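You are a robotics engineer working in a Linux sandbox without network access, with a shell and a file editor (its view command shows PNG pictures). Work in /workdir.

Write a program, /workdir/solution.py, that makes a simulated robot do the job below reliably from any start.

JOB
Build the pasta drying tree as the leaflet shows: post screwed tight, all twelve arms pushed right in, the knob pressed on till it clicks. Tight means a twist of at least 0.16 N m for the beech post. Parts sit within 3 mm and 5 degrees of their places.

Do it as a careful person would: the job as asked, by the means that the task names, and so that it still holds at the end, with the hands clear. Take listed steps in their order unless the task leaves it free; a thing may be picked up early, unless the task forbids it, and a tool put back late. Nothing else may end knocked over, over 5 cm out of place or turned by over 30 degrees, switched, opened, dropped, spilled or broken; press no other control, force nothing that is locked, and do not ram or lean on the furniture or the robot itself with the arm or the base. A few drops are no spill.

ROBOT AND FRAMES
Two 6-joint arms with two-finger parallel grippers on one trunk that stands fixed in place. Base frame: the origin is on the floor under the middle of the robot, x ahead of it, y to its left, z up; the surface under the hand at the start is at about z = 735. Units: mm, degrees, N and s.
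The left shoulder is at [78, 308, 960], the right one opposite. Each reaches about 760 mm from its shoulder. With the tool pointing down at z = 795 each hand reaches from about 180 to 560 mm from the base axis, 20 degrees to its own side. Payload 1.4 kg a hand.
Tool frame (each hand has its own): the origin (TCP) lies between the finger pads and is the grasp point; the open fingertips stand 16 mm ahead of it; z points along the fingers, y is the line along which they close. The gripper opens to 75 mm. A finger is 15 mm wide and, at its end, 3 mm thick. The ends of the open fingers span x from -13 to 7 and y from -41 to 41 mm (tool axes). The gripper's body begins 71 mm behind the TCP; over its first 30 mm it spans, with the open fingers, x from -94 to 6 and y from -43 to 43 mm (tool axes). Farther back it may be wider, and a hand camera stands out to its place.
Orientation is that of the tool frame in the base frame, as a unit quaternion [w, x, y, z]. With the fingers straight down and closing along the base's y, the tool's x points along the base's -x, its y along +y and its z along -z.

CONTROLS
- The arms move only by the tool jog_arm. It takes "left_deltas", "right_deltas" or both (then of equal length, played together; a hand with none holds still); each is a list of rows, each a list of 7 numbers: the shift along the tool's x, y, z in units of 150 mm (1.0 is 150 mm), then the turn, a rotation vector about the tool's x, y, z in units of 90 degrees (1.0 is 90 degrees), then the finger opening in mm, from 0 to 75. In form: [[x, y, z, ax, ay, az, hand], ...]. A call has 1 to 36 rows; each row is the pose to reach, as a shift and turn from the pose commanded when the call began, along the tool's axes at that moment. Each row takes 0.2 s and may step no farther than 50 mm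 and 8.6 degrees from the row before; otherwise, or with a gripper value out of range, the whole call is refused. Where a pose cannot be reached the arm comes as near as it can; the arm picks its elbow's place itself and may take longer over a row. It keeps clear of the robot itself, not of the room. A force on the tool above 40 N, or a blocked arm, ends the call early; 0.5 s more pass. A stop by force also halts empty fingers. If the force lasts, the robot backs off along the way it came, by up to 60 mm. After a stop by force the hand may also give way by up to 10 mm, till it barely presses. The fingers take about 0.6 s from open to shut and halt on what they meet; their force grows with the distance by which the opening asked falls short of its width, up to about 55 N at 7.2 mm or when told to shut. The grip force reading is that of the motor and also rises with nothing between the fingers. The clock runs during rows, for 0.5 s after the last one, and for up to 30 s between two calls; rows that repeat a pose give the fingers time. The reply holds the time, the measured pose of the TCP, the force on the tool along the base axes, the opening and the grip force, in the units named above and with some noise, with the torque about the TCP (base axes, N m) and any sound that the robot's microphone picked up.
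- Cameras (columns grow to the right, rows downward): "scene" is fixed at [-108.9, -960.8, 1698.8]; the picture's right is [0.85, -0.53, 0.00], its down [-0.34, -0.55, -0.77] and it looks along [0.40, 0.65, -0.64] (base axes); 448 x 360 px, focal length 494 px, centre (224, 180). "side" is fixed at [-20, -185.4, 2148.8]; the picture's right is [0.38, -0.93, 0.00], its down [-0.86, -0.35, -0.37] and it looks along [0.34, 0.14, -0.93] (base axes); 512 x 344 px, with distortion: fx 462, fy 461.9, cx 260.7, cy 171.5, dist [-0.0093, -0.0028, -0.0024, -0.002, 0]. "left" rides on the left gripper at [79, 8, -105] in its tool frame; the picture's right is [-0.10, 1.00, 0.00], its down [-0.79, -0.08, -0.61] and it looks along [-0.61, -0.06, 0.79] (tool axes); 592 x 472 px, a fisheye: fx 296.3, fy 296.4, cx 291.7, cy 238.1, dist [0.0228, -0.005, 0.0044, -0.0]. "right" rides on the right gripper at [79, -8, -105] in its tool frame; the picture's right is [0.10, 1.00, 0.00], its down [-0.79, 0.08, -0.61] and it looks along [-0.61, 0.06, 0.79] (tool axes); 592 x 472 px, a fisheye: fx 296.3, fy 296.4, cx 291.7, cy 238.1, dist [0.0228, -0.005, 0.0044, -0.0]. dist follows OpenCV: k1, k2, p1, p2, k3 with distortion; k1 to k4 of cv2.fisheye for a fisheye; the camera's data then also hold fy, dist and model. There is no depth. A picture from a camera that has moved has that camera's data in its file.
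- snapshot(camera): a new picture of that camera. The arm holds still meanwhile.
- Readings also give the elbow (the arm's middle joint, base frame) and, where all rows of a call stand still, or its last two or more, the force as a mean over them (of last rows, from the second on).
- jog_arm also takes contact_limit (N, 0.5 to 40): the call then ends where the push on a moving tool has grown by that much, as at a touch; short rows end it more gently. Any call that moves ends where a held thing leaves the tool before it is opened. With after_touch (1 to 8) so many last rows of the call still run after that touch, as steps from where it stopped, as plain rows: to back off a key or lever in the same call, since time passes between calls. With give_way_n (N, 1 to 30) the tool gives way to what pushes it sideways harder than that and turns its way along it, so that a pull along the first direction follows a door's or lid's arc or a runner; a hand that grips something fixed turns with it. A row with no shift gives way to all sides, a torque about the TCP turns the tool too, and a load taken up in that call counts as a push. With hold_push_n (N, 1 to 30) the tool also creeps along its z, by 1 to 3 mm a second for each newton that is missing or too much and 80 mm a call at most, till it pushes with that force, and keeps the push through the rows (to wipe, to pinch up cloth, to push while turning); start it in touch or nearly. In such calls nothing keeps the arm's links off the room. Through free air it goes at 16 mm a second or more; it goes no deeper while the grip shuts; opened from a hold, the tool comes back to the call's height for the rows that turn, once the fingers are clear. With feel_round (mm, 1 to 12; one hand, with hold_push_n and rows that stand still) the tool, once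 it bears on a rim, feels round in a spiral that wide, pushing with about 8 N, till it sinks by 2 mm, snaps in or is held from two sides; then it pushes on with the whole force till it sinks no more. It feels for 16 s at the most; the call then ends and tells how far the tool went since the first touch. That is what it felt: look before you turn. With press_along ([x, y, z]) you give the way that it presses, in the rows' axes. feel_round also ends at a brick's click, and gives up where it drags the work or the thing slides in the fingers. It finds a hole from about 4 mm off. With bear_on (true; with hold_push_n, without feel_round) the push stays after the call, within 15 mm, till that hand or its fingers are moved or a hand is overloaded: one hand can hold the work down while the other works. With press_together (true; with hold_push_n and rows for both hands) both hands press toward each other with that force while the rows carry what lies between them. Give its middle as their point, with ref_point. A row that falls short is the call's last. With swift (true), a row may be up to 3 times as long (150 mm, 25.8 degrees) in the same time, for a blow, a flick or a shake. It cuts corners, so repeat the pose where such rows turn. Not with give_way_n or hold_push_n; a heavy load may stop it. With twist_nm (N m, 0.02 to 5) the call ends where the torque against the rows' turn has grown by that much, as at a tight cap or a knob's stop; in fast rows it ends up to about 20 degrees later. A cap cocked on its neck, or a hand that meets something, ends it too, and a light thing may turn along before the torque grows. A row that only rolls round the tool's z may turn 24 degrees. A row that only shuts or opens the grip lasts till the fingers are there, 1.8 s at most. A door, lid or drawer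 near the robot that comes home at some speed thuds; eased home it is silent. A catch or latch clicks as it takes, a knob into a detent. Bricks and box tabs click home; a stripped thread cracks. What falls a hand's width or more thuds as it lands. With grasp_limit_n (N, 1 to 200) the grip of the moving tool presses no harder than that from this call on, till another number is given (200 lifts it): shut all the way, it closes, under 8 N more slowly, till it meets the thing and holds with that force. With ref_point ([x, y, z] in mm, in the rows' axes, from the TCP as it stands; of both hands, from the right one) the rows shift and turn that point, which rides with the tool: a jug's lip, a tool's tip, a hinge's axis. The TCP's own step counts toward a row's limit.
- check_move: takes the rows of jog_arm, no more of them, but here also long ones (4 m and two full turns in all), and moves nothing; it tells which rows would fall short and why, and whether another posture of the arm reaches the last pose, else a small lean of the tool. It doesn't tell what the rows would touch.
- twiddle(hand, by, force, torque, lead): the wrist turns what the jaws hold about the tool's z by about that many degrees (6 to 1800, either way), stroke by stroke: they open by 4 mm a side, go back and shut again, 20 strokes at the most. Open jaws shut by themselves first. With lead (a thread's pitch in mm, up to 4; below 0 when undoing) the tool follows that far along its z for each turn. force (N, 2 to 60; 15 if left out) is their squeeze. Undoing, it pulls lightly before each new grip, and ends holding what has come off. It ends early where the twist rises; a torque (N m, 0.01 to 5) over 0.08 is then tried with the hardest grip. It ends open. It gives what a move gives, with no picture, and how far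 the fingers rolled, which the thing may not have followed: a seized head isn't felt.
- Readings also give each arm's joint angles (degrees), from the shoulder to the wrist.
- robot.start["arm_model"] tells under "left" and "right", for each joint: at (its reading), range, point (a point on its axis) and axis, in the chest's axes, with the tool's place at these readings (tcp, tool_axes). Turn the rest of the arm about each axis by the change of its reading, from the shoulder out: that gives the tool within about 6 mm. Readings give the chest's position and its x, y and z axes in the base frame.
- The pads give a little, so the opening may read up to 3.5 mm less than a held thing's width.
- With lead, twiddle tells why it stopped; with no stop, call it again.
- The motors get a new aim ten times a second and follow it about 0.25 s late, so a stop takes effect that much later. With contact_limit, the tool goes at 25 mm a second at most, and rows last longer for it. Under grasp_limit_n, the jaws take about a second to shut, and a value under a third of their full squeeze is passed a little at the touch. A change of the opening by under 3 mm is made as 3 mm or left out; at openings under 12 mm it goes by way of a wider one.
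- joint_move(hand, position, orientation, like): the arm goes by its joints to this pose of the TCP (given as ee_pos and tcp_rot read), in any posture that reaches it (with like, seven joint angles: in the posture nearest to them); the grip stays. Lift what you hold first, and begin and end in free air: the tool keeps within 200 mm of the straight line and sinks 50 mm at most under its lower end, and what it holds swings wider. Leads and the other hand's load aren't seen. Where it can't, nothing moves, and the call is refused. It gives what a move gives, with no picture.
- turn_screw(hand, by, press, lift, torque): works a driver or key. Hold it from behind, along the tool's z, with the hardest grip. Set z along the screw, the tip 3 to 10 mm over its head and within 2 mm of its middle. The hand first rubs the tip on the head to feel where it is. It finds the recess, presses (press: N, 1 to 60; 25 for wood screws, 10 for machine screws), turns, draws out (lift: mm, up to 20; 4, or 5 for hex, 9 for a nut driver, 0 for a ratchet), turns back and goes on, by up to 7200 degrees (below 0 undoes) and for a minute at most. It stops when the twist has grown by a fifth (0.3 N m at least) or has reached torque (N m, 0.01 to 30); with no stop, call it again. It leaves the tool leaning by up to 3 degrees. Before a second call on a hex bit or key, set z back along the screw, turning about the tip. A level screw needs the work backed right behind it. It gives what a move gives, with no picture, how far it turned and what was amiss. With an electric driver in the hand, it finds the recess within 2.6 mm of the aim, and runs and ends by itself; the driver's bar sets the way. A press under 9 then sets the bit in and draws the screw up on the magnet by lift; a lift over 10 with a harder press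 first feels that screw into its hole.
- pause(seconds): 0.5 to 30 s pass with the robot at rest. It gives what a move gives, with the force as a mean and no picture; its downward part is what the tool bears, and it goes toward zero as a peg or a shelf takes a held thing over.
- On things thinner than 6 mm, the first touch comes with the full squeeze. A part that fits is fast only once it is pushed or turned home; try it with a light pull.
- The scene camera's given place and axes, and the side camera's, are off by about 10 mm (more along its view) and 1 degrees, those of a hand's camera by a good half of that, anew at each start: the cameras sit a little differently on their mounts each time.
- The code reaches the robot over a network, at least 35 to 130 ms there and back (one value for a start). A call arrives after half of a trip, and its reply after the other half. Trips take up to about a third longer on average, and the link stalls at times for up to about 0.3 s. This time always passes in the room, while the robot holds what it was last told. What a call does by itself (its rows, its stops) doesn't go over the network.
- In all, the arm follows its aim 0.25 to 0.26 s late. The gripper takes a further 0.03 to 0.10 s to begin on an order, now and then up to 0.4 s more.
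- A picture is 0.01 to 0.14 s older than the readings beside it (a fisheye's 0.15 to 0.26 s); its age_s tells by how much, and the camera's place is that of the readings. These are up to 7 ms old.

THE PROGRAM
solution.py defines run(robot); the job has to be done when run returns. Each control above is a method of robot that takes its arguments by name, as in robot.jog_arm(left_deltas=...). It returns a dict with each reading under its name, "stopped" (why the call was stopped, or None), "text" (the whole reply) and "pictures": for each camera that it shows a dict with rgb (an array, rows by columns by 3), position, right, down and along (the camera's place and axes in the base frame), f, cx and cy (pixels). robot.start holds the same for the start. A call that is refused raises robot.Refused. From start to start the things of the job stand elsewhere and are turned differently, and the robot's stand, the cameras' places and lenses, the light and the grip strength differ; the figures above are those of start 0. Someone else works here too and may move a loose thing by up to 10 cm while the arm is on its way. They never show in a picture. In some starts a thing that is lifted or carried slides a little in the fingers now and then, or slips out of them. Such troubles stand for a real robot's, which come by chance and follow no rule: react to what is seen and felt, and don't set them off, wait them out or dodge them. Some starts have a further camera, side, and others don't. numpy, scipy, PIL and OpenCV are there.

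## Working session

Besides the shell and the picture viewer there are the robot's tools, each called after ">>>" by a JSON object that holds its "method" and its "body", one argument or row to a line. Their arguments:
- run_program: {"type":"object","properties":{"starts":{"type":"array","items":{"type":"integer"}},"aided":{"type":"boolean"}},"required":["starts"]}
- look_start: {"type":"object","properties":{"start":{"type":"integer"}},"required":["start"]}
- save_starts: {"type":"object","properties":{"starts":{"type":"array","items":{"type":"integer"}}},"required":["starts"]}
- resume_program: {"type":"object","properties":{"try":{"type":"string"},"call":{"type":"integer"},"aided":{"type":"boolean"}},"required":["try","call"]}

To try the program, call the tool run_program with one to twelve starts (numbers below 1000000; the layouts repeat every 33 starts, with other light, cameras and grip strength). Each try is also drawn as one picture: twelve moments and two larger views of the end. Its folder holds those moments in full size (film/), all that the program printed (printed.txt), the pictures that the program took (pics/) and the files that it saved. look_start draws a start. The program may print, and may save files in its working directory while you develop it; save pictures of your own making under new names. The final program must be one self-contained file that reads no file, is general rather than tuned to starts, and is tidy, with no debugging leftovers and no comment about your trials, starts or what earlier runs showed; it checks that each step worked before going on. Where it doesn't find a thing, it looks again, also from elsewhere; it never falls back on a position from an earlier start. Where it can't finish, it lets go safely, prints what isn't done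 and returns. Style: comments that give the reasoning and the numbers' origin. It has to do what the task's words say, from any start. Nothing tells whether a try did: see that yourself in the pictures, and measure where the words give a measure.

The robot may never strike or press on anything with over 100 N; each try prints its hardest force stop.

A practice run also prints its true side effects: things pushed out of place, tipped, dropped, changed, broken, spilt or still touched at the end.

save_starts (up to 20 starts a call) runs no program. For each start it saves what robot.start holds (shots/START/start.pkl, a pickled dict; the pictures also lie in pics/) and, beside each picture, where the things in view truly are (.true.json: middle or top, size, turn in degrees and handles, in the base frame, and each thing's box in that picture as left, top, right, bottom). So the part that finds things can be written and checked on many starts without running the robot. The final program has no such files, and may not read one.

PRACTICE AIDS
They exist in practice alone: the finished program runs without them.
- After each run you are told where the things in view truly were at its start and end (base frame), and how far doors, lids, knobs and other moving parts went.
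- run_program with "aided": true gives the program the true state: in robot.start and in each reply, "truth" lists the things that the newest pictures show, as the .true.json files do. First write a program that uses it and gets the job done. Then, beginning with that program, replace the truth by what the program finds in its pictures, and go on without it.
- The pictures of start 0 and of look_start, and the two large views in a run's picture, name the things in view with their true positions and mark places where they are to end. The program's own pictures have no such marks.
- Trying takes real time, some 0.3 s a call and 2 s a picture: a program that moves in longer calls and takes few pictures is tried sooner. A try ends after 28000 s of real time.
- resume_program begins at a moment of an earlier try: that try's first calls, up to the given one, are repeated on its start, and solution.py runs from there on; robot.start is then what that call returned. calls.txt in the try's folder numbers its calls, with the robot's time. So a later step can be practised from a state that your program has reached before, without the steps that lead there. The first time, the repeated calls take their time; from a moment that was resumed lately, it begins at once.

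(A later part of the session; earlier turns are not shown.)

```bash
cd /workdir && cat src/p4_job.py src/p6_arms.py
```

```text
# ---------------------------------------------------------------- handling

# Joint readings from which the two cameras see the whole table from some 40 cm up. The wrist
# turns both ways between them, so that its errors can be told from the other joints'.
SURVEY = np.array([[-5, -5, 92, 86, 90, 0], [5, 12, 78, 72, 95, 75],
                   [30, 5, 85, 70, 90, 0], [-5, 10, 80, 78, 85, -80]], float)
HOVER = 60.0                                    # how far short of a grasp the hand stops to look
SPARE = 18.0                                    # how much wider than a thing the fingers open
AROUND = np.arange(0, 360, 15)


def knob_grasps(turns, pitches, back=4):
    """By the ball; at pitch 0 from straight above a standing knob."""
    turn, pitch = combinations(turns, pitches)
    return backed(frame(pointing(turn, pitch), BALL_Z * Z), back)


def rod_grasps(turns, heights, leans, backs=(4,), flips=(0,)):
    """From the side of the post or a dowel, leaning towards its origin; at turn 0 along its x."""
    turn, height, lean, back, flip = combinations(turns, heights, leans, backs, flips)
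    return backed(frame(pointing(turn, 90 - lean, flip), height[:, None] * Z), back)


def flat(shift, turn):
    """The spread of a thing that rests at a known height."""
    return np.array([shift, shift, 0.4, 0.1, 0.1, turn])


class Handler(Rig):
    """Picks things up and puts them down."""

    passing = None                              # a thing that is only being taken elsewhere

    def scene(self, *first):
        """The things worth fitting to a picture, these ones first."""
        return list(first) + [t for t in self.things
                              if t.solids and t.pose is not None and not t.holder and t not in first]

    def check(self, arm, thing, complaint):
        """Looks at a thing and its surroundings; it has to be where it is thought to be."""
        if (self.look(arm, *self.scene(thing))[1][0] or 0) < 0.5:
            raise Mishap(f"the {thing.name} {complaint}")

    def free_table(self, without):
        """For each cell, the distance to anything on the table but these things."""
        return np.minimum(self.clutter, distance_to(covered(self.solids(without, frames=True), 0)))

    def rest(self, *arms):
        """Takes hands to their own sides, clear of the tree and the racks."""
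        self.travel({arm: SURVEY[0] for arm in arms if norm(arm.told - SURVEY[0]) > 1})

    def take(self, picks):
        """Grips things, {arm: (thing, grasp in its frame)}, after a last look at each from close by."""
        self.rest(*(arm for arm in self.arms if arm not in picks and not self.held(arm)))
        goals = {arm: arm.reading_for(backed(thing.pose @ grasp, HOVER)) for arm, (thing, grasp) in picks.items()}
        self.travel(goals, min(75, max(thing.width for thing, _ in picks.values()) + SPARE))
        moves = {}
        for arm, (thing, grasp) in picks.items():
            self.loosen(thing, thing.freedom * [1, 1, 1, 0.5, 0.5, 0.5])
            self.check(arm, thing, "is not where it was")
            halfway = self.line(arm, backed(thing.pose @ grasp, HOVER / 2))
            rows = self.rows(arm, np.vstack([halfway, self.line(arm, thing.pose @ grasp, halfway[-1])]), STEADY)
            moves[arm] = rows + rows[-1:]
        if not self.play(moves):
            raise Mishap("a hand met something on its way to a grasp")
        self.settle({arm: thing.pose @ grasp for arm, (thing, grasp) in picks.items()}, 2.5)
        self.squeeze({arm: 0 for arm in picks}, grasp_limit_n=200)
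        missed = [arm for arm, (thing, _) in picks.items() if abs(arm.width + 1 - thing.width) > 3]
        for arm, (thing, grasp) in picks.items():
            if arm not in missed:
                # The flat pads bring what they close on into their middle plane, the tool's y = 0.
                pose, height = inv(arm.tool()) @ thing.pose, grasp[2, 3]
                axis = unit(pose[:3, 2] * [1, 0, 1])
                pose = along(axis, carry(pose, height * Z) * [1, 0, 1] - height * axis, pose[:3, 0])
                self.put(thing, arm.tool() @ pose, 0.3 * np.ones(6), arm)
                self.loosen(thing, [1, 0, 1, 0, 0.7, 0], arm.tool()[:3, :3])
                arm.load = thing.weight
        if missed:
            raise Mishap(f"the {missed[0].name} hand missed the {picks[missed[0]][0].name}")

    def lift(self, arms, by=45):
        """Lifts what the hands hold straight up, and sees how it sits in the fingers."""
        paths = {arm: self.line(arm, shifted(arm.tool(), by * Z), relative=True) for arm in arms}
        self.play({arm: self.rows(arm, self.within_reach(arm, path), STEADY) for arm, path in paths.items()})
        for arm in arms:
            self.see_held(self.picture(arm))

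    def see_held(self, view):
        """Fits what a hand holds. It can slide between the pads, so a poor fit is tried more widely."""
        thing, = self.held(view.arm)
        for slide in (0, 5, 12):
            self.loosen(thing, [slide, 0, slide, 0, slide, 0], view.arm.tool()[:3, :3])
            fit = self.see(view, thing, 0.6)
            if fit is None or fit >= 0.6:
                break

    def let_go(self, arm, spread, pose=None):
        """From now on the held thing stands by itself; the fingers have yet to open."""
        thing, = self.held(arm)
        self.put(thing, thing.world() if pose is None else pose, spread)
        arm.load = 0.0

    def withdraw(self, *arms):
        """Opens the fingers and backs them off."""
        moves = {}
        for arm in arms:
            opening = min(75, arm.width + SPARE) if arm.grip == 0 else arm.grip
            path = self.within_reach(arm, self.line(arm, backed(arm.tool(), HOVER), arm.read), opening)
            moves[arm] = [(arm.read, arm.grip)] + [(arm.read, opening)] * 3 + self.rows(arm, path, BRISK, opening)
            moves[arm] += moves[arm][-1:]
        self.play(moves)

    def plan(self, thing, grasps, targets, costs):
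        """The arm, grasp and target with which a thing is best moved; None if there are none."""
        best, opening = (-np.inf, None), thing.width + SPARE
        for arm in self.arms:
            if self.held(arm):
                continue
            picking = self.ease(arm, thing.pose @ grasps, [thing], opening, (0, HOVER))
            picking -= 0.4 * thing.weight * abs(grasps[:, 2, 3] - thing.solids[0].b[2] / 2)
            order = [i for i in np.argsort(-picking)[:150] if picking[i] > -np.inf]
            tools = targets @ grasps[order][:, None]
            hope = picking[order][:, None] - costs + np.minimum(leeway(arm.rough_reading_for(tools)), 20)
            for i, j in [np.unravel_index(np.argsort(-hope, None)[:700], hope.shape)] if order else []:
                score = picking[order][i] - costs[j] + self.ease(arm, tools[i, j], [thing], opening, (0, HOVER))
                k = score.argmax()
                if score[k] > best[0]:
                    best = score[k], (arm, grasps[order[i[k]]], targets[j[k]])
        dbg("plan", thing.name, best[0], best[1] and (best[1][0].name, place(best[1][2]), (thing.pose @ best[1][1])[:3, 2], (best[1][2] @ best[1][1])[:3, 2]))  #D
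        return best[1]

    def put_down(self, arm, target):
        thing, = self.held(arm)
        self.travel({arm: arm.reading_for(shifted(target @ inv(thing.pose), 35 * Z))})
        self.glide({arm: shifted(target @ inv(thing.pose), -0.5 * Z)}, 10, relative=True)
        self.let_go(arm, [4, 4, 1, 1, 1, 4], target)
        self.withdraw(arm)

    def move(self, thing, arm, grasp, target):
        """Picks a thing up and puts it down on the table again."""
        self.passing = thing
        self.take({arm: (thing, grasp)})
        self.lift([arm])
        self.put_down(arm, target)
        self.passing = None
        self.check(arm, thing, "did not stay as it was put down")

    def places(self, thing, lying):
        """Poses on free table, lying (with x down) or standing, and what their nearness to things costs."""
        length, radius = thing.solids[-1].b[2] * lying, thing.width / 2
        x, y, turn = combinations(np.arange(240, 580, 30), np.arange(-480, 490, 30), np.arange(0, 360, 30))
        middles = np.c_[x, y, 0 * x + TABLE + lying * (radius - 0.5)]
        under = middles + np.linspace(-0.5, 0.5, 9)[:, None, None] * length * heading(turn)
        free = self.free_table([thing])[cell_of(under)].min(0) - radius
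        poses = frame(spin(2, turn) @ along(X if lying else Z, x=-Z)[:3, :3], under[0])
        cost = np.maximum(0, 45 - free) + norm(middles - place(thing.world())) / 30
        return poses[free > 15], cost[free > 15]

    def lay_down(self, thing, grasps, next_grasps, takers):
        """Lays a round thing in the open, where one of these arms finds one of the next grasps easy."""
        targets, cost = self.places(thing, True)
        order = np.argsort(cost)[:1200]
        targets, cost = targets[order], cost[order]
        cost -= np.max([self.ease(arm, targets @ grasp, [thing], thing.width + SPARE, (0, HOVER))
                        for arm in takers for grasp in next_grasps], 0)
        order = np.argsort(cost)[:300:3]
        roll = inv(along(thing.pose[:3, 2], place(thing.pose), -Z)) @ thing.pose
        plan = self.plan(thing, grasps, targets[order] @ roll, cost[order])
        if plan is None:
            raise Mishap(f"no way to move the {thing.name}")
        self.move(thing, *plan)

    def put_away(self, arm):
        """Puts what a hand holds on the table, standing or lying as it now is."""
        thing, = self.held(arm)
        now = thing.world()
        lying = now[2, 2] < 0.7
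        targets, cost = self.places(thing, lying)
        order = np.argsort(cost)[:600]
        targets = targets[order] @ (inv(along(now[:3, 2], place(now), -Z)) @ now if lying else frame())
        for above in (0, 4, 8, 16):             # the fingers may reach below a thin thing
            score = self.ease(arm, shifted(targets, above * Z) @ inv(thing.pose), [thing], thing.width + SPARE)
            if score.max() > -np.inf:
                return self.put_down(arm, shifted(targets[np.argmax(score - cost[order])], above * Z))
        raise Mishap(f"no place to put the {thing.name} down")

    # ---- the arms

    def mouth(self, arm):
        """The frame at the mouth of the hole that this hand fills next: z out of it, x down.

        For the high holes it is rolled, so that the fingers point forwards and the arm reaches.
        """
        holes = [self.tree.pose @ hole_frame(self.level, half) for half in (0, 1)]
        roll = spin(2, -arm.side * ROLL * self.level)
        return max(holes, key=lambda hole: arm.side * hole[1, 2]) @ frame(roll, POST_R * Z)

    def tip(self, arm, dowel):
        """Where a dowel's tip is in the frame of the hand's hole: z is below 0 inside."""
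        return place(inv(self.mouth(arm)) @ dowel.world())

    def aim(self, arm, depth):
        """The tool's pose with its dowel so deep in the hole."""
        return backed(self.mouth(arm), depth) @ inv(self.held(arm)[0].pose)

    def choose_dowel(self, arm, spoken_for):
        """The dowel, its pose (origin at the end that goes in) and the grasp that suit a hand best."""
        best = (-np.inf, None)
        loose = [d for d in self.dowels if d.pose is not None and not d.holder and d not in spoken_for]
        started = [d for d in loose if d.fast and norm(self.tip(arm, d)) < 25]
        for dowel in started or [d for d in loose if not d.fast]:
            for pose in [dowel.pose] if started else [dowel.pose, dowel.pose @ END_FOR_END]:
                pose = along(pose[:3, 2], place(pose), -Z)
                middle = carry(pose, DOWEL_L / 2 * Z)
                score = self.ease(arm, pose @ DOWEL_GRASPS, [dowel], dowel.width + SPARE, (0, HOVER))
                # Near the tree first, before its arms grow over them; strays before they are knocked about.
                score += (-np.arange(len(score)) - 12 * (np.arange(len(score)) % 2) - norm(middle - self.spot) / 4
                          + 100 * (middle[2] < TABLE + 12) - 300 * (arm.side * middle[1] < -60))
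                if score.max() > best[0]:
                    best = score.max(), (dowel, pose, DOWEL_GRASPS[score.argmax()])
        return best[1]

    def fetch_dowels(self):
        """Gives each hand a dowel, held aslant near its outer end.

        Where the robot's slab is in the way of that grasp, the dowel is first laid in the open.
        """
        for _ in range(4):
            picks = {}
            for arm in self.arms:
                if not self.held(arm):
                    picks[arm] = self.choose_dowel(arm, [pick[0] for pick in picks.values() if pick])
            for arm, pick in picks.items():
                own = [d for d in self.dowels if d.pose is not None and not d.holder and not d.fast
                       and not any(other and other[0] is d for hand, other in picks.items() if hand is not arm)]
                if not own and not pick:
                    raise Mishap("an arm is missing")
                if not pick or arm.side * carry(pick[1], DOWEL_L / 2 * Z)[1] < -60:
                    dowel = min(own, key=lambda d: norm(carry(d.pose, DOWEL_L / 2 * Z) - self.spot - 150 * arm.side * Y)
                                + 10 * self.variety * self.random.normal())
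                    dowel.pose = along(dowel.pose[:3, 2], place(dowel.pose), -Z)
                    self.lay_down(dowel, rod_grasps([0], np.arange(45, 110, 15), (-15, 0, 15), [11], (0, 180)),
                                  DOWEL_GRASPS[1:2], [arm])
                    break
            else:
                for dowel, pose, _ in picks.values():
                    dowel.pose = pose
                if picks:
                    self.take({arm: (dowel, grasp) for arm, (dowel, _, grasp) in picks.items()})
                    self.lift([arm for arm, pick in picks.items() if not pick[0].fast])
                return
        raise Mishap("no arm could be fetched")

    def sight(self, arms):
        """Each hand looks along its dowel at the tree."""
        for arm in arms:
            view = self.picture(arm)
            if (self.see(view, self.tree) or 0) < 0.5:
                raise Mishap("the tree is not where it was")
            self.see_held(view)
            dbg("tip", arm.name, self.tip(arm, self.held(arm)[0]))  #D

    def line_up(self, arms):
        """Brings the dowels' tips to 4 mm before their holes. Held low at first, they show the holes."""
        self.travel({arm: arm.reading_for(shifted(self.aim(arm, -45), -3 * Z)) for arm in arms})
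        for arm in arms:
            self.loosen(self.held(arm)[0], [0.5, 0, 0.5, 0, 0.4, 0], arm.tool()[:3, :3])
        self.sight(arms)
        self.glide({arm: self.aim(arm, -12) for arm in arms}, STEADY, relative=True)
        self.sight(arms)
        self.glide({arm: self.aim(arm, -4) for arm in arms}, GENTLE, relative=True)
        self.settle({arm: self.aim(arm, -4) for arm in arms}, 1.5)

    def bear(self, seats, forces):
        """Pushes tools at their poses with one force after the other; seats: {arm: (pose, way)}."""
        self.play({arm: [(pushing(arm, arm.reading_for(seat), force * way), 0) for force in forces]
                   for arm, (seat, way) in seats.items()})

    def seats(self, depth):
        return {arm: (self.aim(arm, depth), -self.mouth(arm)[:3, 2]) for arm in self.arms}

    def fit_level(self):
        """Both hands push an arm in from opposite sides, so that each backs the post for the other."""
        self.fetch_dowels()
        dowels = {arm: self.held(arm)[0] for arm in self.arms}
        self.line_up([arm for arm in self.arms if not dowels[arm].fast])
        checkpoint(self, f"lined{self.level}")  #D
        self.push_level()  #D

    def push_level(self):
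        dowels = {arm: self.held(arm)[0] for arm in self.arms}
        tips = lambda tag: dbg(tag, [self.tip(arm, dowels[arm]) for arm in self.arms])  #D
        spy = lambda: self.robot.snapshot(camera="scene")  #D
        tips("lined"); spy()  #D
        self.bear(self.seats(1), [0, 0, 2, 3, 3]); tips("touch"); spy()  #D
        for arm in self.arms: arm.told = arm.read  #D
        self.play(self.feel(self.seats(2), 4, 4)); tips("felt"); spy()  #D
        for force in ((0, 4, 8, 12, 16, 22) if self.level < 2 else (0, 10, 20)):  #D
            self.bear(self.seats(HOLE_DEPTH), [max(0, force - 5), force, force, force]); tips(f"force {force}"); spy()  #D
            if force == 10 or force == 8:  #D
                if max(self.tip(arm, dowels[arm])[2] for arm in self.arms) > -3: dbg("NOT IN")  #D
        self.bear(self.seats(HOLE_DEPTH), [14, 8, 3, 0, 0]); tips("relaxed")  #D
        self.loosen(self.tree, flat(3, 2))
        self.sight(self.arms)
        self.turn_tree()

    def turn_tree(self):
        """Still holding both arms, turns the tree on, so that the next holes face the hands."""
        tree, centre = self.tree, place(self.tree.pose)
        angle = 0 if self.level == 5 else np.clip(wrap(self.facing(), 180) + HOLE_TURN - FACING, 0, 45)
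        shift, moves = self.homeward(angle / 2), {}
        for arm in self.arms if angle else []:
            path = paced(self.arc(arm, arm.tool(), centre, -angle, shift), STEADY)
            inward = unit((centre - place(chain(arm.side, path)[0])) * [1, 1, 0])
            moves[arm] = [(q, 0) for q in pushing(arm, path, 4 * inward + 2.5 * np.cross(Z, inward))] + [(path[-1], 0)]
        self.play(moves)
        ends = [carry(self.held(arm)[0].world(), DOWEL_L * Z) for arm in self.arms]
        turn = azimuth(ends[0] - ends[1]) - azimuth(self.mouth(self.arms[0])[:3, 2])
        self.put(tree, frame(spin(2, turn) @ tree.pose[:3, :3], np.r_[np.mean(ends, 0)[:2], centre[2]]), flat(4, 3))
        for arm in self.arms:
            dowel, = self.held(arm)
            self.dowels.remove(dowel)
            self.retire(dowel)
        for half in (0, 1):
            tree.solids += dowel.solids_at(hole_frame(self.level, half) @ frame(p=(POST_R - HOLE_DEPTH) * Z))
            tree.holes.remove((self.level, half))
        self.level += 1
        self.withdraw(*self.arms)
        for arm in self.arms:
            self.check(arm, tree, "got out of place")
        dbg("level done", place(tree.pose), wrap(self.facing(), 180))  #D

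    # ---- the knob

    def press_knob(self):
        knob, tree = self.knob, self.tree
        top = carry(tree.pose, POST_H * Z)
        targets = frame(spin(2, AROUND), top + (SPIGOT_H + 20) * Z)
        if not knob.holder:
            if knob.pose[2, 2] < 0.9:
                self.park_knob()
            plan = self.plan(knob, knob_grasps(AROUND, (25, 32, 39, 46)), targets, np.zeros(len(targets)))
            if plan is None:
                raise Mishap("the knob is out of reach")
            self.take({plan[0]: (knob, plan[1])})
            self.lift([plan[0]])
        arm = knob.holder
        self.rest(self.other(arm))
        tools = targets @ inv(knob.pose)
        score = self.ease(arm, tools, [], knob.width + SPARE, (0, HOVER)) + leeway(arm.rough_reading_for(tools))
        self.travel({arm: arm.reading_for(tools[score.argmax()])})
        seat = self.centre_over(arm, tree, POST_H + SPIGOT_H)
        checkpoint(self, "knobover")  #D
        spy = lambda tag: (dbg(tag, place(inv(tree.pose) @ knob.world())), self.robot.snapshot(camera="scene"))  #D
        spy("over")  #D
        self.play(self.feel({arm: (shifted(seat, -2 * Z), -Z)}, 4, 3.5)); spy("felt")  #D
        home = {arm: (shifted(seat, -SPIGOT_H * Z), -Z)}
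        for force in (0, 5, 10, 15, 20, 25):  #D
            self.bear(home, [max(0, force - 3), force, force, force]); spy(f"force {force}")  #D
        self.bear(home, [16, 8, 3, 0, 0]); spy("relaxed")  #D
        self.let_go(arm, [1, 1, 3, 1, 1, 1])
        self.withdraw(arm)
        self.look(self.other(arm), tree, knob)
        dbg("knob on", place(inv(tree.pose) @ knob.world()))  #D
        self.capped = True

    # ---- the whole

    def assemble(self):
        if self.tree is None:
            if not self.post.holder:
                self.park_knob()
                self.fetch_post()
            self.mount_post()
            checkpoint(self, "mounted")  #D
        if not self.tight or self.level == 0 and abs(wrap(self.facing() - FACING, 180)) > 20:
            self.screw_post()
        while self.level < len(HOLE_Z):
            checkpoint(self, f"level{self.level}")  #D
            self.fit_level()
        checkpoint(self, "knob")  #D
        if not self.capped:
            self.press_knob()
        self.rest(*self.arms)

    def recover(self, giving_up=False):
        """Frees the hands from whatever is fast or lost; what they still carry they keep, if it is needed."""
        for arm in self.arms:
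            for thing in self.held(arm):
                if arm.width < 0.6 * thing.width:
                    thing.pose = thing.holder = None
                    arm.load = 0.0
                elif thing.fast:
                    self.let_go(arm, [3, 3, 1, 1, 1, 2])
        self.withdraw(*(arm for arm in self.arms if not self.held(arm) and self.clearance(arm, arm.read[None])[0] < 30))
        for arm in self.arms:
            if self.held(arm) and (giving_up or self.held(arm)[0] is self.passing):
                self.put_away(arm)
        self.passing = None

    def finish(self):
        for attempt in range(ATTEMPTS):
            try:
                if attempt:
                    self.recover()
                self.survey()
                self.assemble()
                return
            except (Mishap, self.robot.Refused) as mishap:
                print(f"Trouble: {mishap}.")
                dbg("MISHAP", _tb.format_exc()[-420:])  #D
                if attempt >= 2: return  #D
                self.variety = min(4.0, 0.7 * attempt)


def run(robot):
    Job(robot).finish()
```

```bash
cd /workdir && cat src/p5_post.py
```

```text
# ---------------------------------------------------------------- the job

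FOOT_DRAG = 8.0                                 # N that slide the foot over the table
STROKE_LEAN = 19.0                              # with more, the gripper's body would touch the post
STROKE_GRASP = rod_grasps([0], [85], [STROKE_LEAN])[0]      # low, so that a stroke cannot tip the foot
CLUTCH = 30.0                                   # N of grip: turns the foot along, slips before it strips
THREAD_TURN = 1080.0                            # the thread is three turns long
FACING = 15.0                                   # a level is fitted with its holes so far left of the y axis
# Near the outer end and inside the rack's rail; the second depth takes a dowel off the bare table.
DOWEL_GRASPS = rod_grasps([0], (104, 95), (33, 27), (4, 12), [180])
ROLL = 7.0
END_FOR_END = frame(spin(0, 180), DOWEL_L * Z)
ATTEMPTS = 14


class Job(Handler):

    def __init__(self, robot):
        super().__init__(robot)
        self.racks = {arm: self.add("rack", RACK, RACK_RAILS) for arm in self.arms}
        self.foot = self.add("foot", FOOT, STUD, width=2 * STUD_R)
        self.post = self.add("post", POST, width=2 * POST_R, weight=0.26)
        self.knob = self.add("knob", KNOB, width=2 * BALL_R)
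        self.foot.fast = True
        self.tree = None                        # foot and post once they are joined, and all that is added
        self.dowels = []                        # the arms that are not yet part of the tree
        self.spot = None                        # where the tree is built
        self.screwed, self.tight, self.level, self.capped = 0.0, False, 0, False

    def retire(self, *things):
        for thing in things:
            self.things.remove(thing)

    # ---- finding

    def review(self, views, *things):
        """Fits things to pictures taken before; for each, how well it fits the best of them."""
        best = np.zeros(len(things))
        for view in views:
            self.drift(view.arm, view.q)
            best = np.maximum(best, [self.see(view, thing, doubt=False) or 0 for thing in things])
        return best

    def adopt(self, thing, guesses, views, spread):
        """Takes the likeliest of the guessed poses and fits it."""
        thing.pose = None
        if guesses:
            self.put(thing, max(guesses, key=lambda pose: sum(v.likeness(thing, pose) for v in views)), spread)
            if self.review(views, thing) > 0.7:
                return True
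        thing.pose = None
        return False

    def find_racks(self, views):
        """A rack's six dowels make a known pattern, which calibrates the arm above it."""
        for arm, rack in self.racks.items():
            own = [view for view in views if view.arm is arm]
            pose, best = guess_rack(own, arm.side)
            if pose is None:
                raise Mishap(f"the {arm.name} rack was not found")
            self.put(rack, pose, flat(4, 2))
            self.drift(arm, best.q)
            self.tie(rack, best)
            self.review(sorted(own, key=lambda view: norm(view.q - best.q)), rack)
        if self.review(views, *self.racks.values()).min() < 0.65:
            raise Mishap("the racks were not found")
        for rack in self.racks.values():
            for _, a, b, _ in rack.solids_at(rack.pose):
                self.dowels.append(self.add("dowel", DOWEL, width=2 * DOWEL_R))
                self.put(self.dowels[-1], along(b - a, a, -Z), flat(1, 0.3))
                self.loosen(self.dowels[-1], [0, 0, 5, 0, 0, 0], self.dowels[-1].pose[:3, :3])
            rack.solids = []

    def find_foot(self, views):
        return self.adopt(self.foot, guess_foot(views), views, flat(8, 0.1))

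    def find_post(self, views):
        post = self.post
        post.solids, post.holes = POST[:1], []
        found = self.adopt(post, guess_post(views, self.solids([post], frames=True)), views, [6, 6, 5, 2, 2, 2])
        post.solids, post.holes = list(POST), list(HOLES)
        if not found:
            return False
        pose, score = turned_to_holes(views, post.pose, HOLES, may_flip=post.pose[2, 2] < 0.5)
        self.put(post, pose, [3, 3, 3, 1, 1, 1])
        self.loosen(post, [0, 0, 2, 0, 0, 3], pose[:3, :3])
        return score > 0.8 and self.review(views, post) > 0.7

    def find_knob(self, views):
        return self.adopt(self.knob, guess_knob(views), views, [4, 4, 1, 3, 3, 10])

    def find_tree(self, views):
        turns = np.arange(0, 180, 6) if self.level else [0]
        guesses = [shifted(foot, FOOT_H * Z) @ frame(spin(2, turn)) for foot in guess_foot(views) for turn in turns]
        return self.adopt(self.tree, guesses, views, flat(8, 4)) and (self.level or not self.tight or self.find_holes(views))

    def find_holes(self, views):
        tree = self.tree
        pose, score = turned_to_holes(views, tree.pose, HOLES, may_flip=False)
        dbg("hole slide", pose[2, 3] - tree.pose[2, 3])  #D
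        tree.pose, tree.holes = frame(pose[:3, :3], place(tree.pose)), list(HOLES)
        self.loosen(tree, [0, 0, 0, 0, 0, 4])
        return score > 0.25 and self.review(views, tree) > 0.5

    def map_table(self, views):
        """Where low things lie that are not tracked, or the table ends, and where the leaflet is."""
        bare = np.max([from_above([view], TABLE)["table"] for view in views], 0) > 0.6
        bare |= covered(self.solids(frames=True), 7)
        other = cv2.morphologyEx(np.uint8(~bare), cv2.MORPH_OPEN, np.ones((3, 3))) > 0
        self.clutter = distance_to(other)
        # The leaflet leans away, so from here it covers the plane from its lower edge backwards.
        white = (from_above(views, TABLE)["marble"] > 0.5) & other & (GRID[..., 0] > 520)
        self.leaflet = distance_to(cv2.morphologyEx(np.uint8(white), cv2.MORPH_OPEN, np.ones((7, 7))) > 0)

    def survey(self):
        """Looks over the whole table, and searches anew for whatever is not where it was."""
        views = []
        for q in SURVEY:
            self.travel({arm: q + self.variety * self.random.uniform(-1, 1, 6) * [1, 0.5, 0.5, 0, 1, 3]
                         for arm in self.arms}, 75)
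            for arm in self.arms:
                views.append(self.picture(arm))
                if not self.held(arm):
                    self.see_fingers(views[-1])
        if any(rack.solids for rack in self.racks.values()):
            self.find_racks(views)
        known = self.scene()
        for thing in known:
            self.loosen(thing, 3 * thing.freedom)
        for thing, fit in zip(known, self.review(views, *known)):
            if fit < 0.65:
                thing.pose = None
        finders = [(self.tree, self.find_tree), (self.foot, self.find_foot), (self.post, self.find_post),
                   (self.knob, self.find_knob)]
        for thing, find in finders:
            if thing in self.things and thing.pose is None and not find(views):
                thing.pose = None
                raise Mishap(f"the {thing.name} was not found")
        for dowel in self.dowels:
            if dowel.pose is None:
                dowel.fast = False
                if not self.adopt(dowel, guess_dowel(views, self.solids()), views, [4, 4, 4, 3, 3, 3]):
                    break
        self.map_table(views)
        if self.tree is None:
            self.spot = self.work_spot([self.knob, self.post])

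    # ---- making room

    def work_spot(self, without):
        """Where both arms reach well, clear of the racks, with a free way for the foot to get there."""
        x, y = combinations(np.arange(330, 470, 10), np.arange(-130, 140, 10))
        spots, now = np.c_[x, y, 0 * x + TABLE], place(self.foot.pose)
        free = self.free_table([self.foot] + without) - FOOT_R
        way = free[cell_of(now + np.linspace(0, 1, 15)[:, None, None] * (spots - now))]
        wanted = np.minimum(12, free[cell_of(now)] + np.linspace(0, 30, 15))[:, None]
        dowels = [s for dowel in self.dowels if dowel.pose is not None for s in dowel.solids_at(dowel.pose)]
        apart = np.min([to_segment(spots, s.a, s.b) for s in dowels], 0)
        cost = (20 * np.maximum(0, wanted - way).max(0) + np.maximum(0, 220 - apart)
                + (x - 390) ** 2 / 100 + y ** 2 / 400 + 0.05 * norm(spots - now))
        dbg("spot", spots[cost.argmin()], cost.min(), apart[cost.argmin()], way[:, cost.argmin()].min())  #D
        return spots[cost.argmin()]

    def park_knob(self):
        """Stands the knob up where the tree's arms will not overhang it.

        A lying knob is taken aslant one way and set down aslant the other way. Where its
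        surroundings forbid that, it is first laid down in the open.
        """
        knob = self.knob
        foot = place((self.tree or self.foot).pose)
        for _ in range(4):
            x, y = combinations(np.arange(240, 540, 20), np.arange(-540, 550, 20))
            spots = np.vstack([np.c_[x, y, 0 * x + TABLE], np.r_[place(knob.pose)[:2], TABLE]])
            short = np.maximum.reduce([260 - norm(spots - self.spot), 130 - to_segment(spots, foot, self.spot),
                                       75 - self.free_table([knob])[cell_of(spots)], 0 * spots[:, 0]])
            stands = knob.pose[2, 2] > 0.9
            if stands and short[-1] < short.min() + 25:
                return
            cost = short + norm(spots - place(knob.pose)) / 25
            good = [i for i in np.argsort(cost) if short[i] < short.min() + 15]
            turn, i = combinations(np.arange(0, 360, 30), good[:120:4])
            plan = self.plan(knob, knob_grasps(AROUND, (0, 15, 30) if stands else (-52, -47, -42, 42, 47, 52)),
                             frame(spin(2, turn), spots[i]), cost[i])
            if plan:
                self.move(knob, *plan)
            else:
                pitches = np.outer([1, -1], [60, 75, 90, 105, 120, 135]).ravel()
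                self.lay_down(knob, knob_grasps(np.arange(0, 360, 7.5), pitches, 8), knob_grasps([0], [52]), self.arms)
        raise Mishap("the knob would not stand")

    def stud_grasp(self, arm, to):
        """The best grasp of the stud by the fingertips for dragging the foot to a place, and its ease."""
        turn, pitch, roll = combinations(np.arange(-90, 91, 15), (0, 15, 30, 40, 48), (0, -45, 45, -90, 90))
        grasps = backed(frame(pointing(turn, pitch, roll), (FOOT_H + 9) * Z), 10)
        score = np.min([self.ease(arm, frame(p=at) @ grasps, [self.foot], 30, (0, HOVER))
                        for at in np.linspace(place(self.foot.pose), to, 4)], 0) - pitch / 8 - abs(roll) / 20
        return inv(frame(self.foot.pose[:3, :3])) @ grasps[score.argmax()], score.max()

    def slide_foot(self, arm, to):
        foot = self.foot
        if norm(to - place(foot.pose)) < 20:
            return
        grasp, score = self.stud_grasp(arm, to)
        if score == -np.inf:
            raise Mishap("the foot is out of reach")
        self.take({arm: (foot, grasp)})
        path = self.line(arm, shifted(arm.tool(), (to - place(foot.world())) * [1, 1, 0]))
        drag = FOOT_DRAG * unit((to - place(foot.world())) * [1, 1, 0])
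        rows = self.rows(arm, np.vstack([path[0], pushing(arm, path, drag), path[-1]]), 15)
        self.play({arm: rows + rows[-1:]})
        self.let_go(arm, flat(6, 0.1), frame(p=np.r_[place(arm.tool() @ inv(grasp))[:2], TABLE]))
        self.withdraw(arm)
        self.check(arm, foot, "got away")
        if norm(to - place(foot.pose)) > 30:
            raise Mishap("the foot did not slide to its place")

    # ---- setting one thing on another

    def centre_over(self, arm, base, height):
        """Holds a thing 5 mm over a point on the base's axis, and returns the tool's pose for touching it.

        One view tells depth poorly, so the other hand looks from two sides.
        """
        thing, = self.held(arm)
        helper = self.other(arm)
        self.loosen(thing, [1, 0.5, 1, 0.5, 1, 0.5], arm.tool()[:3, :3])
        view = self.picture(arm)
        self.see_held(view)
        self.see(view, base)
        unlike = [(azimuth(arm.tool()[:3, 2]), 15)]
        for turn in range(6):
            if turn < 2:
                self.travel({helper: self.viewpoint(helper, carry(base.pose, (height + 15) * Z), 110, unlike)}, 75)
                unlike.append((azimuth(helper.tool()[:3, 2]), 80))
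            fits = [fit or 0 for fit in self.look(helper, base, thing)[1]]
            if fits[0] < 0.5:
                raise Mishap(f"the {base.name} is not where it was")
            if fits[1] < 0.5:
                self.loosen(thing, [3, 0.5, 3, 0.5, 3, 0.5], arm.tool()[:3, :3])
            now = thing.world()
            goal = along(Z, carry(base.pose, (height + (5 if turn else 12)) * Z), now[:3, 0])
            off = gap(now, goal)
            dbg(thing.name, "off", off)  #D
            if turn > 1 and fits[1] >= 0.5 and norm(off[:2]) < 1.5 and norm(off[3:]) < 1.5:
                return shifted(goal, -5 * Z) @ inv(thing.pose)
            self.glide({arm: goal @ inv(thing.pose)}, GENTLE, relative=True)
        raise Mishap(f"the {thing.name} could not be centred")

    def feel(self, seats, force, wide):
        """Rows that take tools to poses and circle there with a light push; seats: {arm: (pose, way)}.

        Friction holds a tip still, so the circles are wider than the offset that they find.
        """
        moves = {}
        for arm, (seat, way) in seats.items():
            count = np.arange(20)
            radii = wide * np.minimum(np.minimum(count / 9, 1), (19 - count) / 3)
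            circles = (radii[:, None] * heading(55 * count)) @ along(way)[:3, :3].T
            path = np.vstack([paced(self.line(arm, seat, arm.q), 3),
                              pushing(arm, np.array([arm.reading_for(shifted(seat, by)) for by in circles]), force * way)])
            moves[arm] = [(q + arm.told - arm.q, 0) for q in path]
        return moves

    # ---- the post

    def stroke_range(self, arm, grasp, at):
        """The widest clockwise run (120 at most) in which a hand can hold the upright post: span, start."""
        turns = np.arange(270, -271, -10)
        tools = frame(spin(2, turns), at) @ grasp
        q = arm.rough_reading_for(tools)
        good = (leeway(q) > 8) & (self.ease(arm, tools, [self.post, self.foot, self.tree], 75) > 25)
        (span, start), begin = (0, 0), 0
        for i in range(1, len(turns)):
            if not (good[i] and good[i - 1] and abs(q[i] - q[i - 1]).max() < 25):
                begin = i
            span, start = max((span, start), (turns[begin] - turns[i], turns[begin]))
        return min(span, 120), start - max(0, span - 120) / 2

    def plan_post(self):
        """The arm and the grasp that can both pick the post up and start it on its thread, or None."""
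        best = (40, None)
        for arm in self.arms:
            for height, lean in zip(*combinations(np.arange(65, 190, 15), (STROKE_LEAN, 5))):
                span = self.stroke_range(arm, rod_grasps([0], [height], [lean])[0], self.spot + FOOT_H * Z)[0]
                grasps = rod_grasps(np.arange(0, 360, 10), [height], [lean])
                tools = self.post.pose @ grasps
                score = (self.ease(arm, tools, [self.post], 2 * POST_R + SPARE, (0, HOVER)) - 12 * tools[:, 2, 2]
                         + span / 6 + lean / 4 - abs(height - 90) / 10)
                if span >= 50 and score.max() > best[0]:
                    best = score.max(), (arm, grasps[score.argmax()])
                    note = height, lean, span  #D
        dbg("post plan", best[0], best[1] and (best[1][0].name, note))  #D
        return best[1]

    def holding_upright(self, arm, at, part):
        """Joint readings that hold the post upright at a place, so far through a stroke; and its span."""
        grasp = inv(self.post.pose)
        grasp = frame(spin(2, -azimuth(grasp[:3, 2]))) @ grasp
        span, start = self.stroke_range(arm, grasp, at)
        if span == 0:
            raise Mishap("the post cannot be held upright")
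        return arm.reading_for(frame(spin(2, start - part * span), at) @ grasp), span

    def fetch_post(self):
        foot, post = self.foot, self.post
        reach = {arm: self.stud_grasp(arm, place(foot.pose))[1] for arm in self.arms}
        if min(reach.values()) < 25:
            # Only one hand gets at the foot, and that one may be needed for the post.
            self.slide_foot(max(reach, key=reach.get), self.work_spot([]))
            self.spot = self.work_spot([post])
        plan = self.plan_post()
        if plan is None:
            self.lay_down(post, rod_grasps(AROUND, np.arange(50, 200, 15), (-15, 0, 15), flips=(0, 180)),
                          rod_grasps([0], [95], [STROKE_LEAN]), self.arms)
            plan = self.plan_post()
        if plan is None:
            raise Mishap("the post is out of reach")
        self.take({plan[0]: (post, plan[1])})
        self.lift([plan[0]], 50)

    def mount_post(self):
        """Brings the foot to the work spot and starts the post on its thread."""
        foot, post = self.foot, self.post
        arm, helper = post.holder, self.other(post.holder)
        if norm(self.spot - place(foot.pose)) > 20:
            self.travel({arm: self.holding_upright(arm, np.array([400, 400 * arm.side, TABLE + 70]), 0.5)[0]})
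            self.slide_foot(helper, self.spot)
        for _ in range(3):
            self.rest(helper)
            q, span = self.holding_upright(arm, carry(foot.pose, (FOOT_H + STUD_H + 22) * Z), 0)
            self.travel({arm: q})
            seat = shifted(self.centre_over(arm, foot, FOOT_H + STUD_H), -2 * Z)
            self.rest(helper)
            lag, centre = arm.told - arm.q, place(seat @ post.pose)
            turning = pushing(arm, paced(self.arc(arm, seat, centre, -span, -Z), BRISK), -5 * Z)
            self.play({arm: self.feel({arm: (seat, -Z)}, 5, 3.5)[arm] + [(q + lag, 0) for q in turning]})
            # A light pull: on its thread the post stays down, for the foot weighs 9 N.
            low = arm.tool()
            self.play({arm: [(pushing(arm, arm.q, pull * Z), 0) for pull in (0, 4, 8, 8, 8)]})
            dbg("rise", (arm.tool() - low)[2, 3])  #D
            if (arm.tool() - low)[2, 3] < 7:
                self.play({arm: [(arm.reading_for(low), 0)] * 2})
                self.tree, self.screwed, arm.load = self.add("tree", TREE), span, 0.0
                self.put(self.tree, frame(p=np.r_[place(post.world())[:2], TABLE + FOOT_H]), flat(3, 0.1))
                self.retire(foot, post)
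                return
            self.glide({arm: shifted(arm.tool(), 15 * Z)}, relative=True)
        raise Mishap("the post does not take the thread")

    def swing_back(self, arm, start):
        """Opens the fingers round the post and takes them to where a stroke starts."""
        centre = place(self.tree.pose)
        back = wrap(start - azimuth(arm.tool()[:3, 2]) - 60) + 60
        ending = frame(spin(2, start - back), centre) @ STROKE_GRASP
        path = np.vstack([self.line(arm, ending, arm.read), self.arc(arm, ending, centre, back)])
        self.play({arm: [(arm.read, 72)] * 2 + self.rows(arm, path, TRAVEL, 72)})

    def stroke(self, arm, start, angle, shift):
        """Grips the post and turns it clockwise."""
        centre = place(self.tree.pose)
        path = self.arc(arm, frame(spin(2, start), centre) @ STROKE_GRASP, centre, -angle, shift)
        self.play({arm: [(path[0], grip) for grip in (72, 52, 0, 0)] + self.rows(arm, path, 60, 0)},
                  grasp_limit_n=CLUTCH)
        dbg("twist", arm.torque)  #D
        if abs(arm.width + 1 - 2 * POST_R) > 4:
            raise Mishap(f"the {arm.name} hand missed the post")
        now = np.r_[place(arm.tool() @ inv(STROKE_GRASP))[:2], centre[2]]
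        self.put(self.tree, frame(spin(2, -angle) @ self.tree.pose[:3, :3], now), flat(3, 8))

    def facing(self):
        """By how much the holes of the level in hand are turned left from the y axis."""
        return azimuth(self.tree.pose[:3, 0]) + HOLE_TURN * self.level - 90

    def screw_post(self):
        """Turns the post till the foot turns along, and on till the lowest holes face the hands.

        The foot's friction on the table, some 0.4 N m (12 N at about 50 mm, friction 0.7), is
        then the twist on the thread: well over the 0.16 N m asked. The other hand watches.
        """
        tree = self.tree
        ranges = {arm: self.stroke_range(arm, STROKE_GRASP, place(tree.pose)) for arm in self.arms}
        arm = max(self.arms, key=lambda arm: ranges[arm][0] + 25 * (arm.grip == 0))
        helper, (span, start) = self.other(arm), ranges[arm]
        if span < 40:
            raise Mishap("the post is out of reach")
        if helper.grip == 0:
            self.withdraw(helper)
        begin = frame(spin(2, start), place(tree.pose)) @ STROKE_GRASP
        if arm.grip:
            self.rest(helper)
            self.travel({arm: arm.reading_for(backed(begin, HOVER))}, 72)
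            self.glide({arm: begin})
        else:
            self.swing_back(arm, start)
        sweep = self.arc(arm, begin, place(tree.pose), -span)[::6]
        self.travel({helper: self.viewpoint(helper, carry(tree.pose, 40 * Z), 140, partner=sweep)}, 75)
        before = None
        for _ in range(24):
            tree.holes = []
            view, (fit,) = self.look(helper, tree)
            if (fit or 0) < 0.5:
                raise Mishap("the tree is not where it was")
            pattern = veins(view, place(tree.pose))
            if before is not None and turn_between(before, pattern) < -20 and self.screwed > THREAD_TURN - 150:
                self.tight = True
            before, angle, shift = pattern, span, -THREAD_PITCH * span / 360 * Z
            if self.tight:
                if not self.find_holes([view]):
                    raise Mishap("the post's holes were not found")
                angle = min(span, (self.facing() - FACING + 12) % 180 - 12)
                dbg("facing", wrap(self.facing(), 180), angle)  #D
                if angle < 10:
                    self.withdraw(arm)
                    self.rest(*self.arms)
                    return
                shift = self.homeward(angle / 3)
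            self.stroke(arm, start, angle, shift)
            self.screwed += angle
            self.swing_back(arm, start)
        raise Mishap("the post does not get tight")

    def homeward(self, most):
        """A shift of the tree towards the work spot; while it turns it slides easily."""
        way = (self.spot - place(self.tree.pose)) * [1, 1, 0]
        return unit(way) * min(norm(way), most)
```

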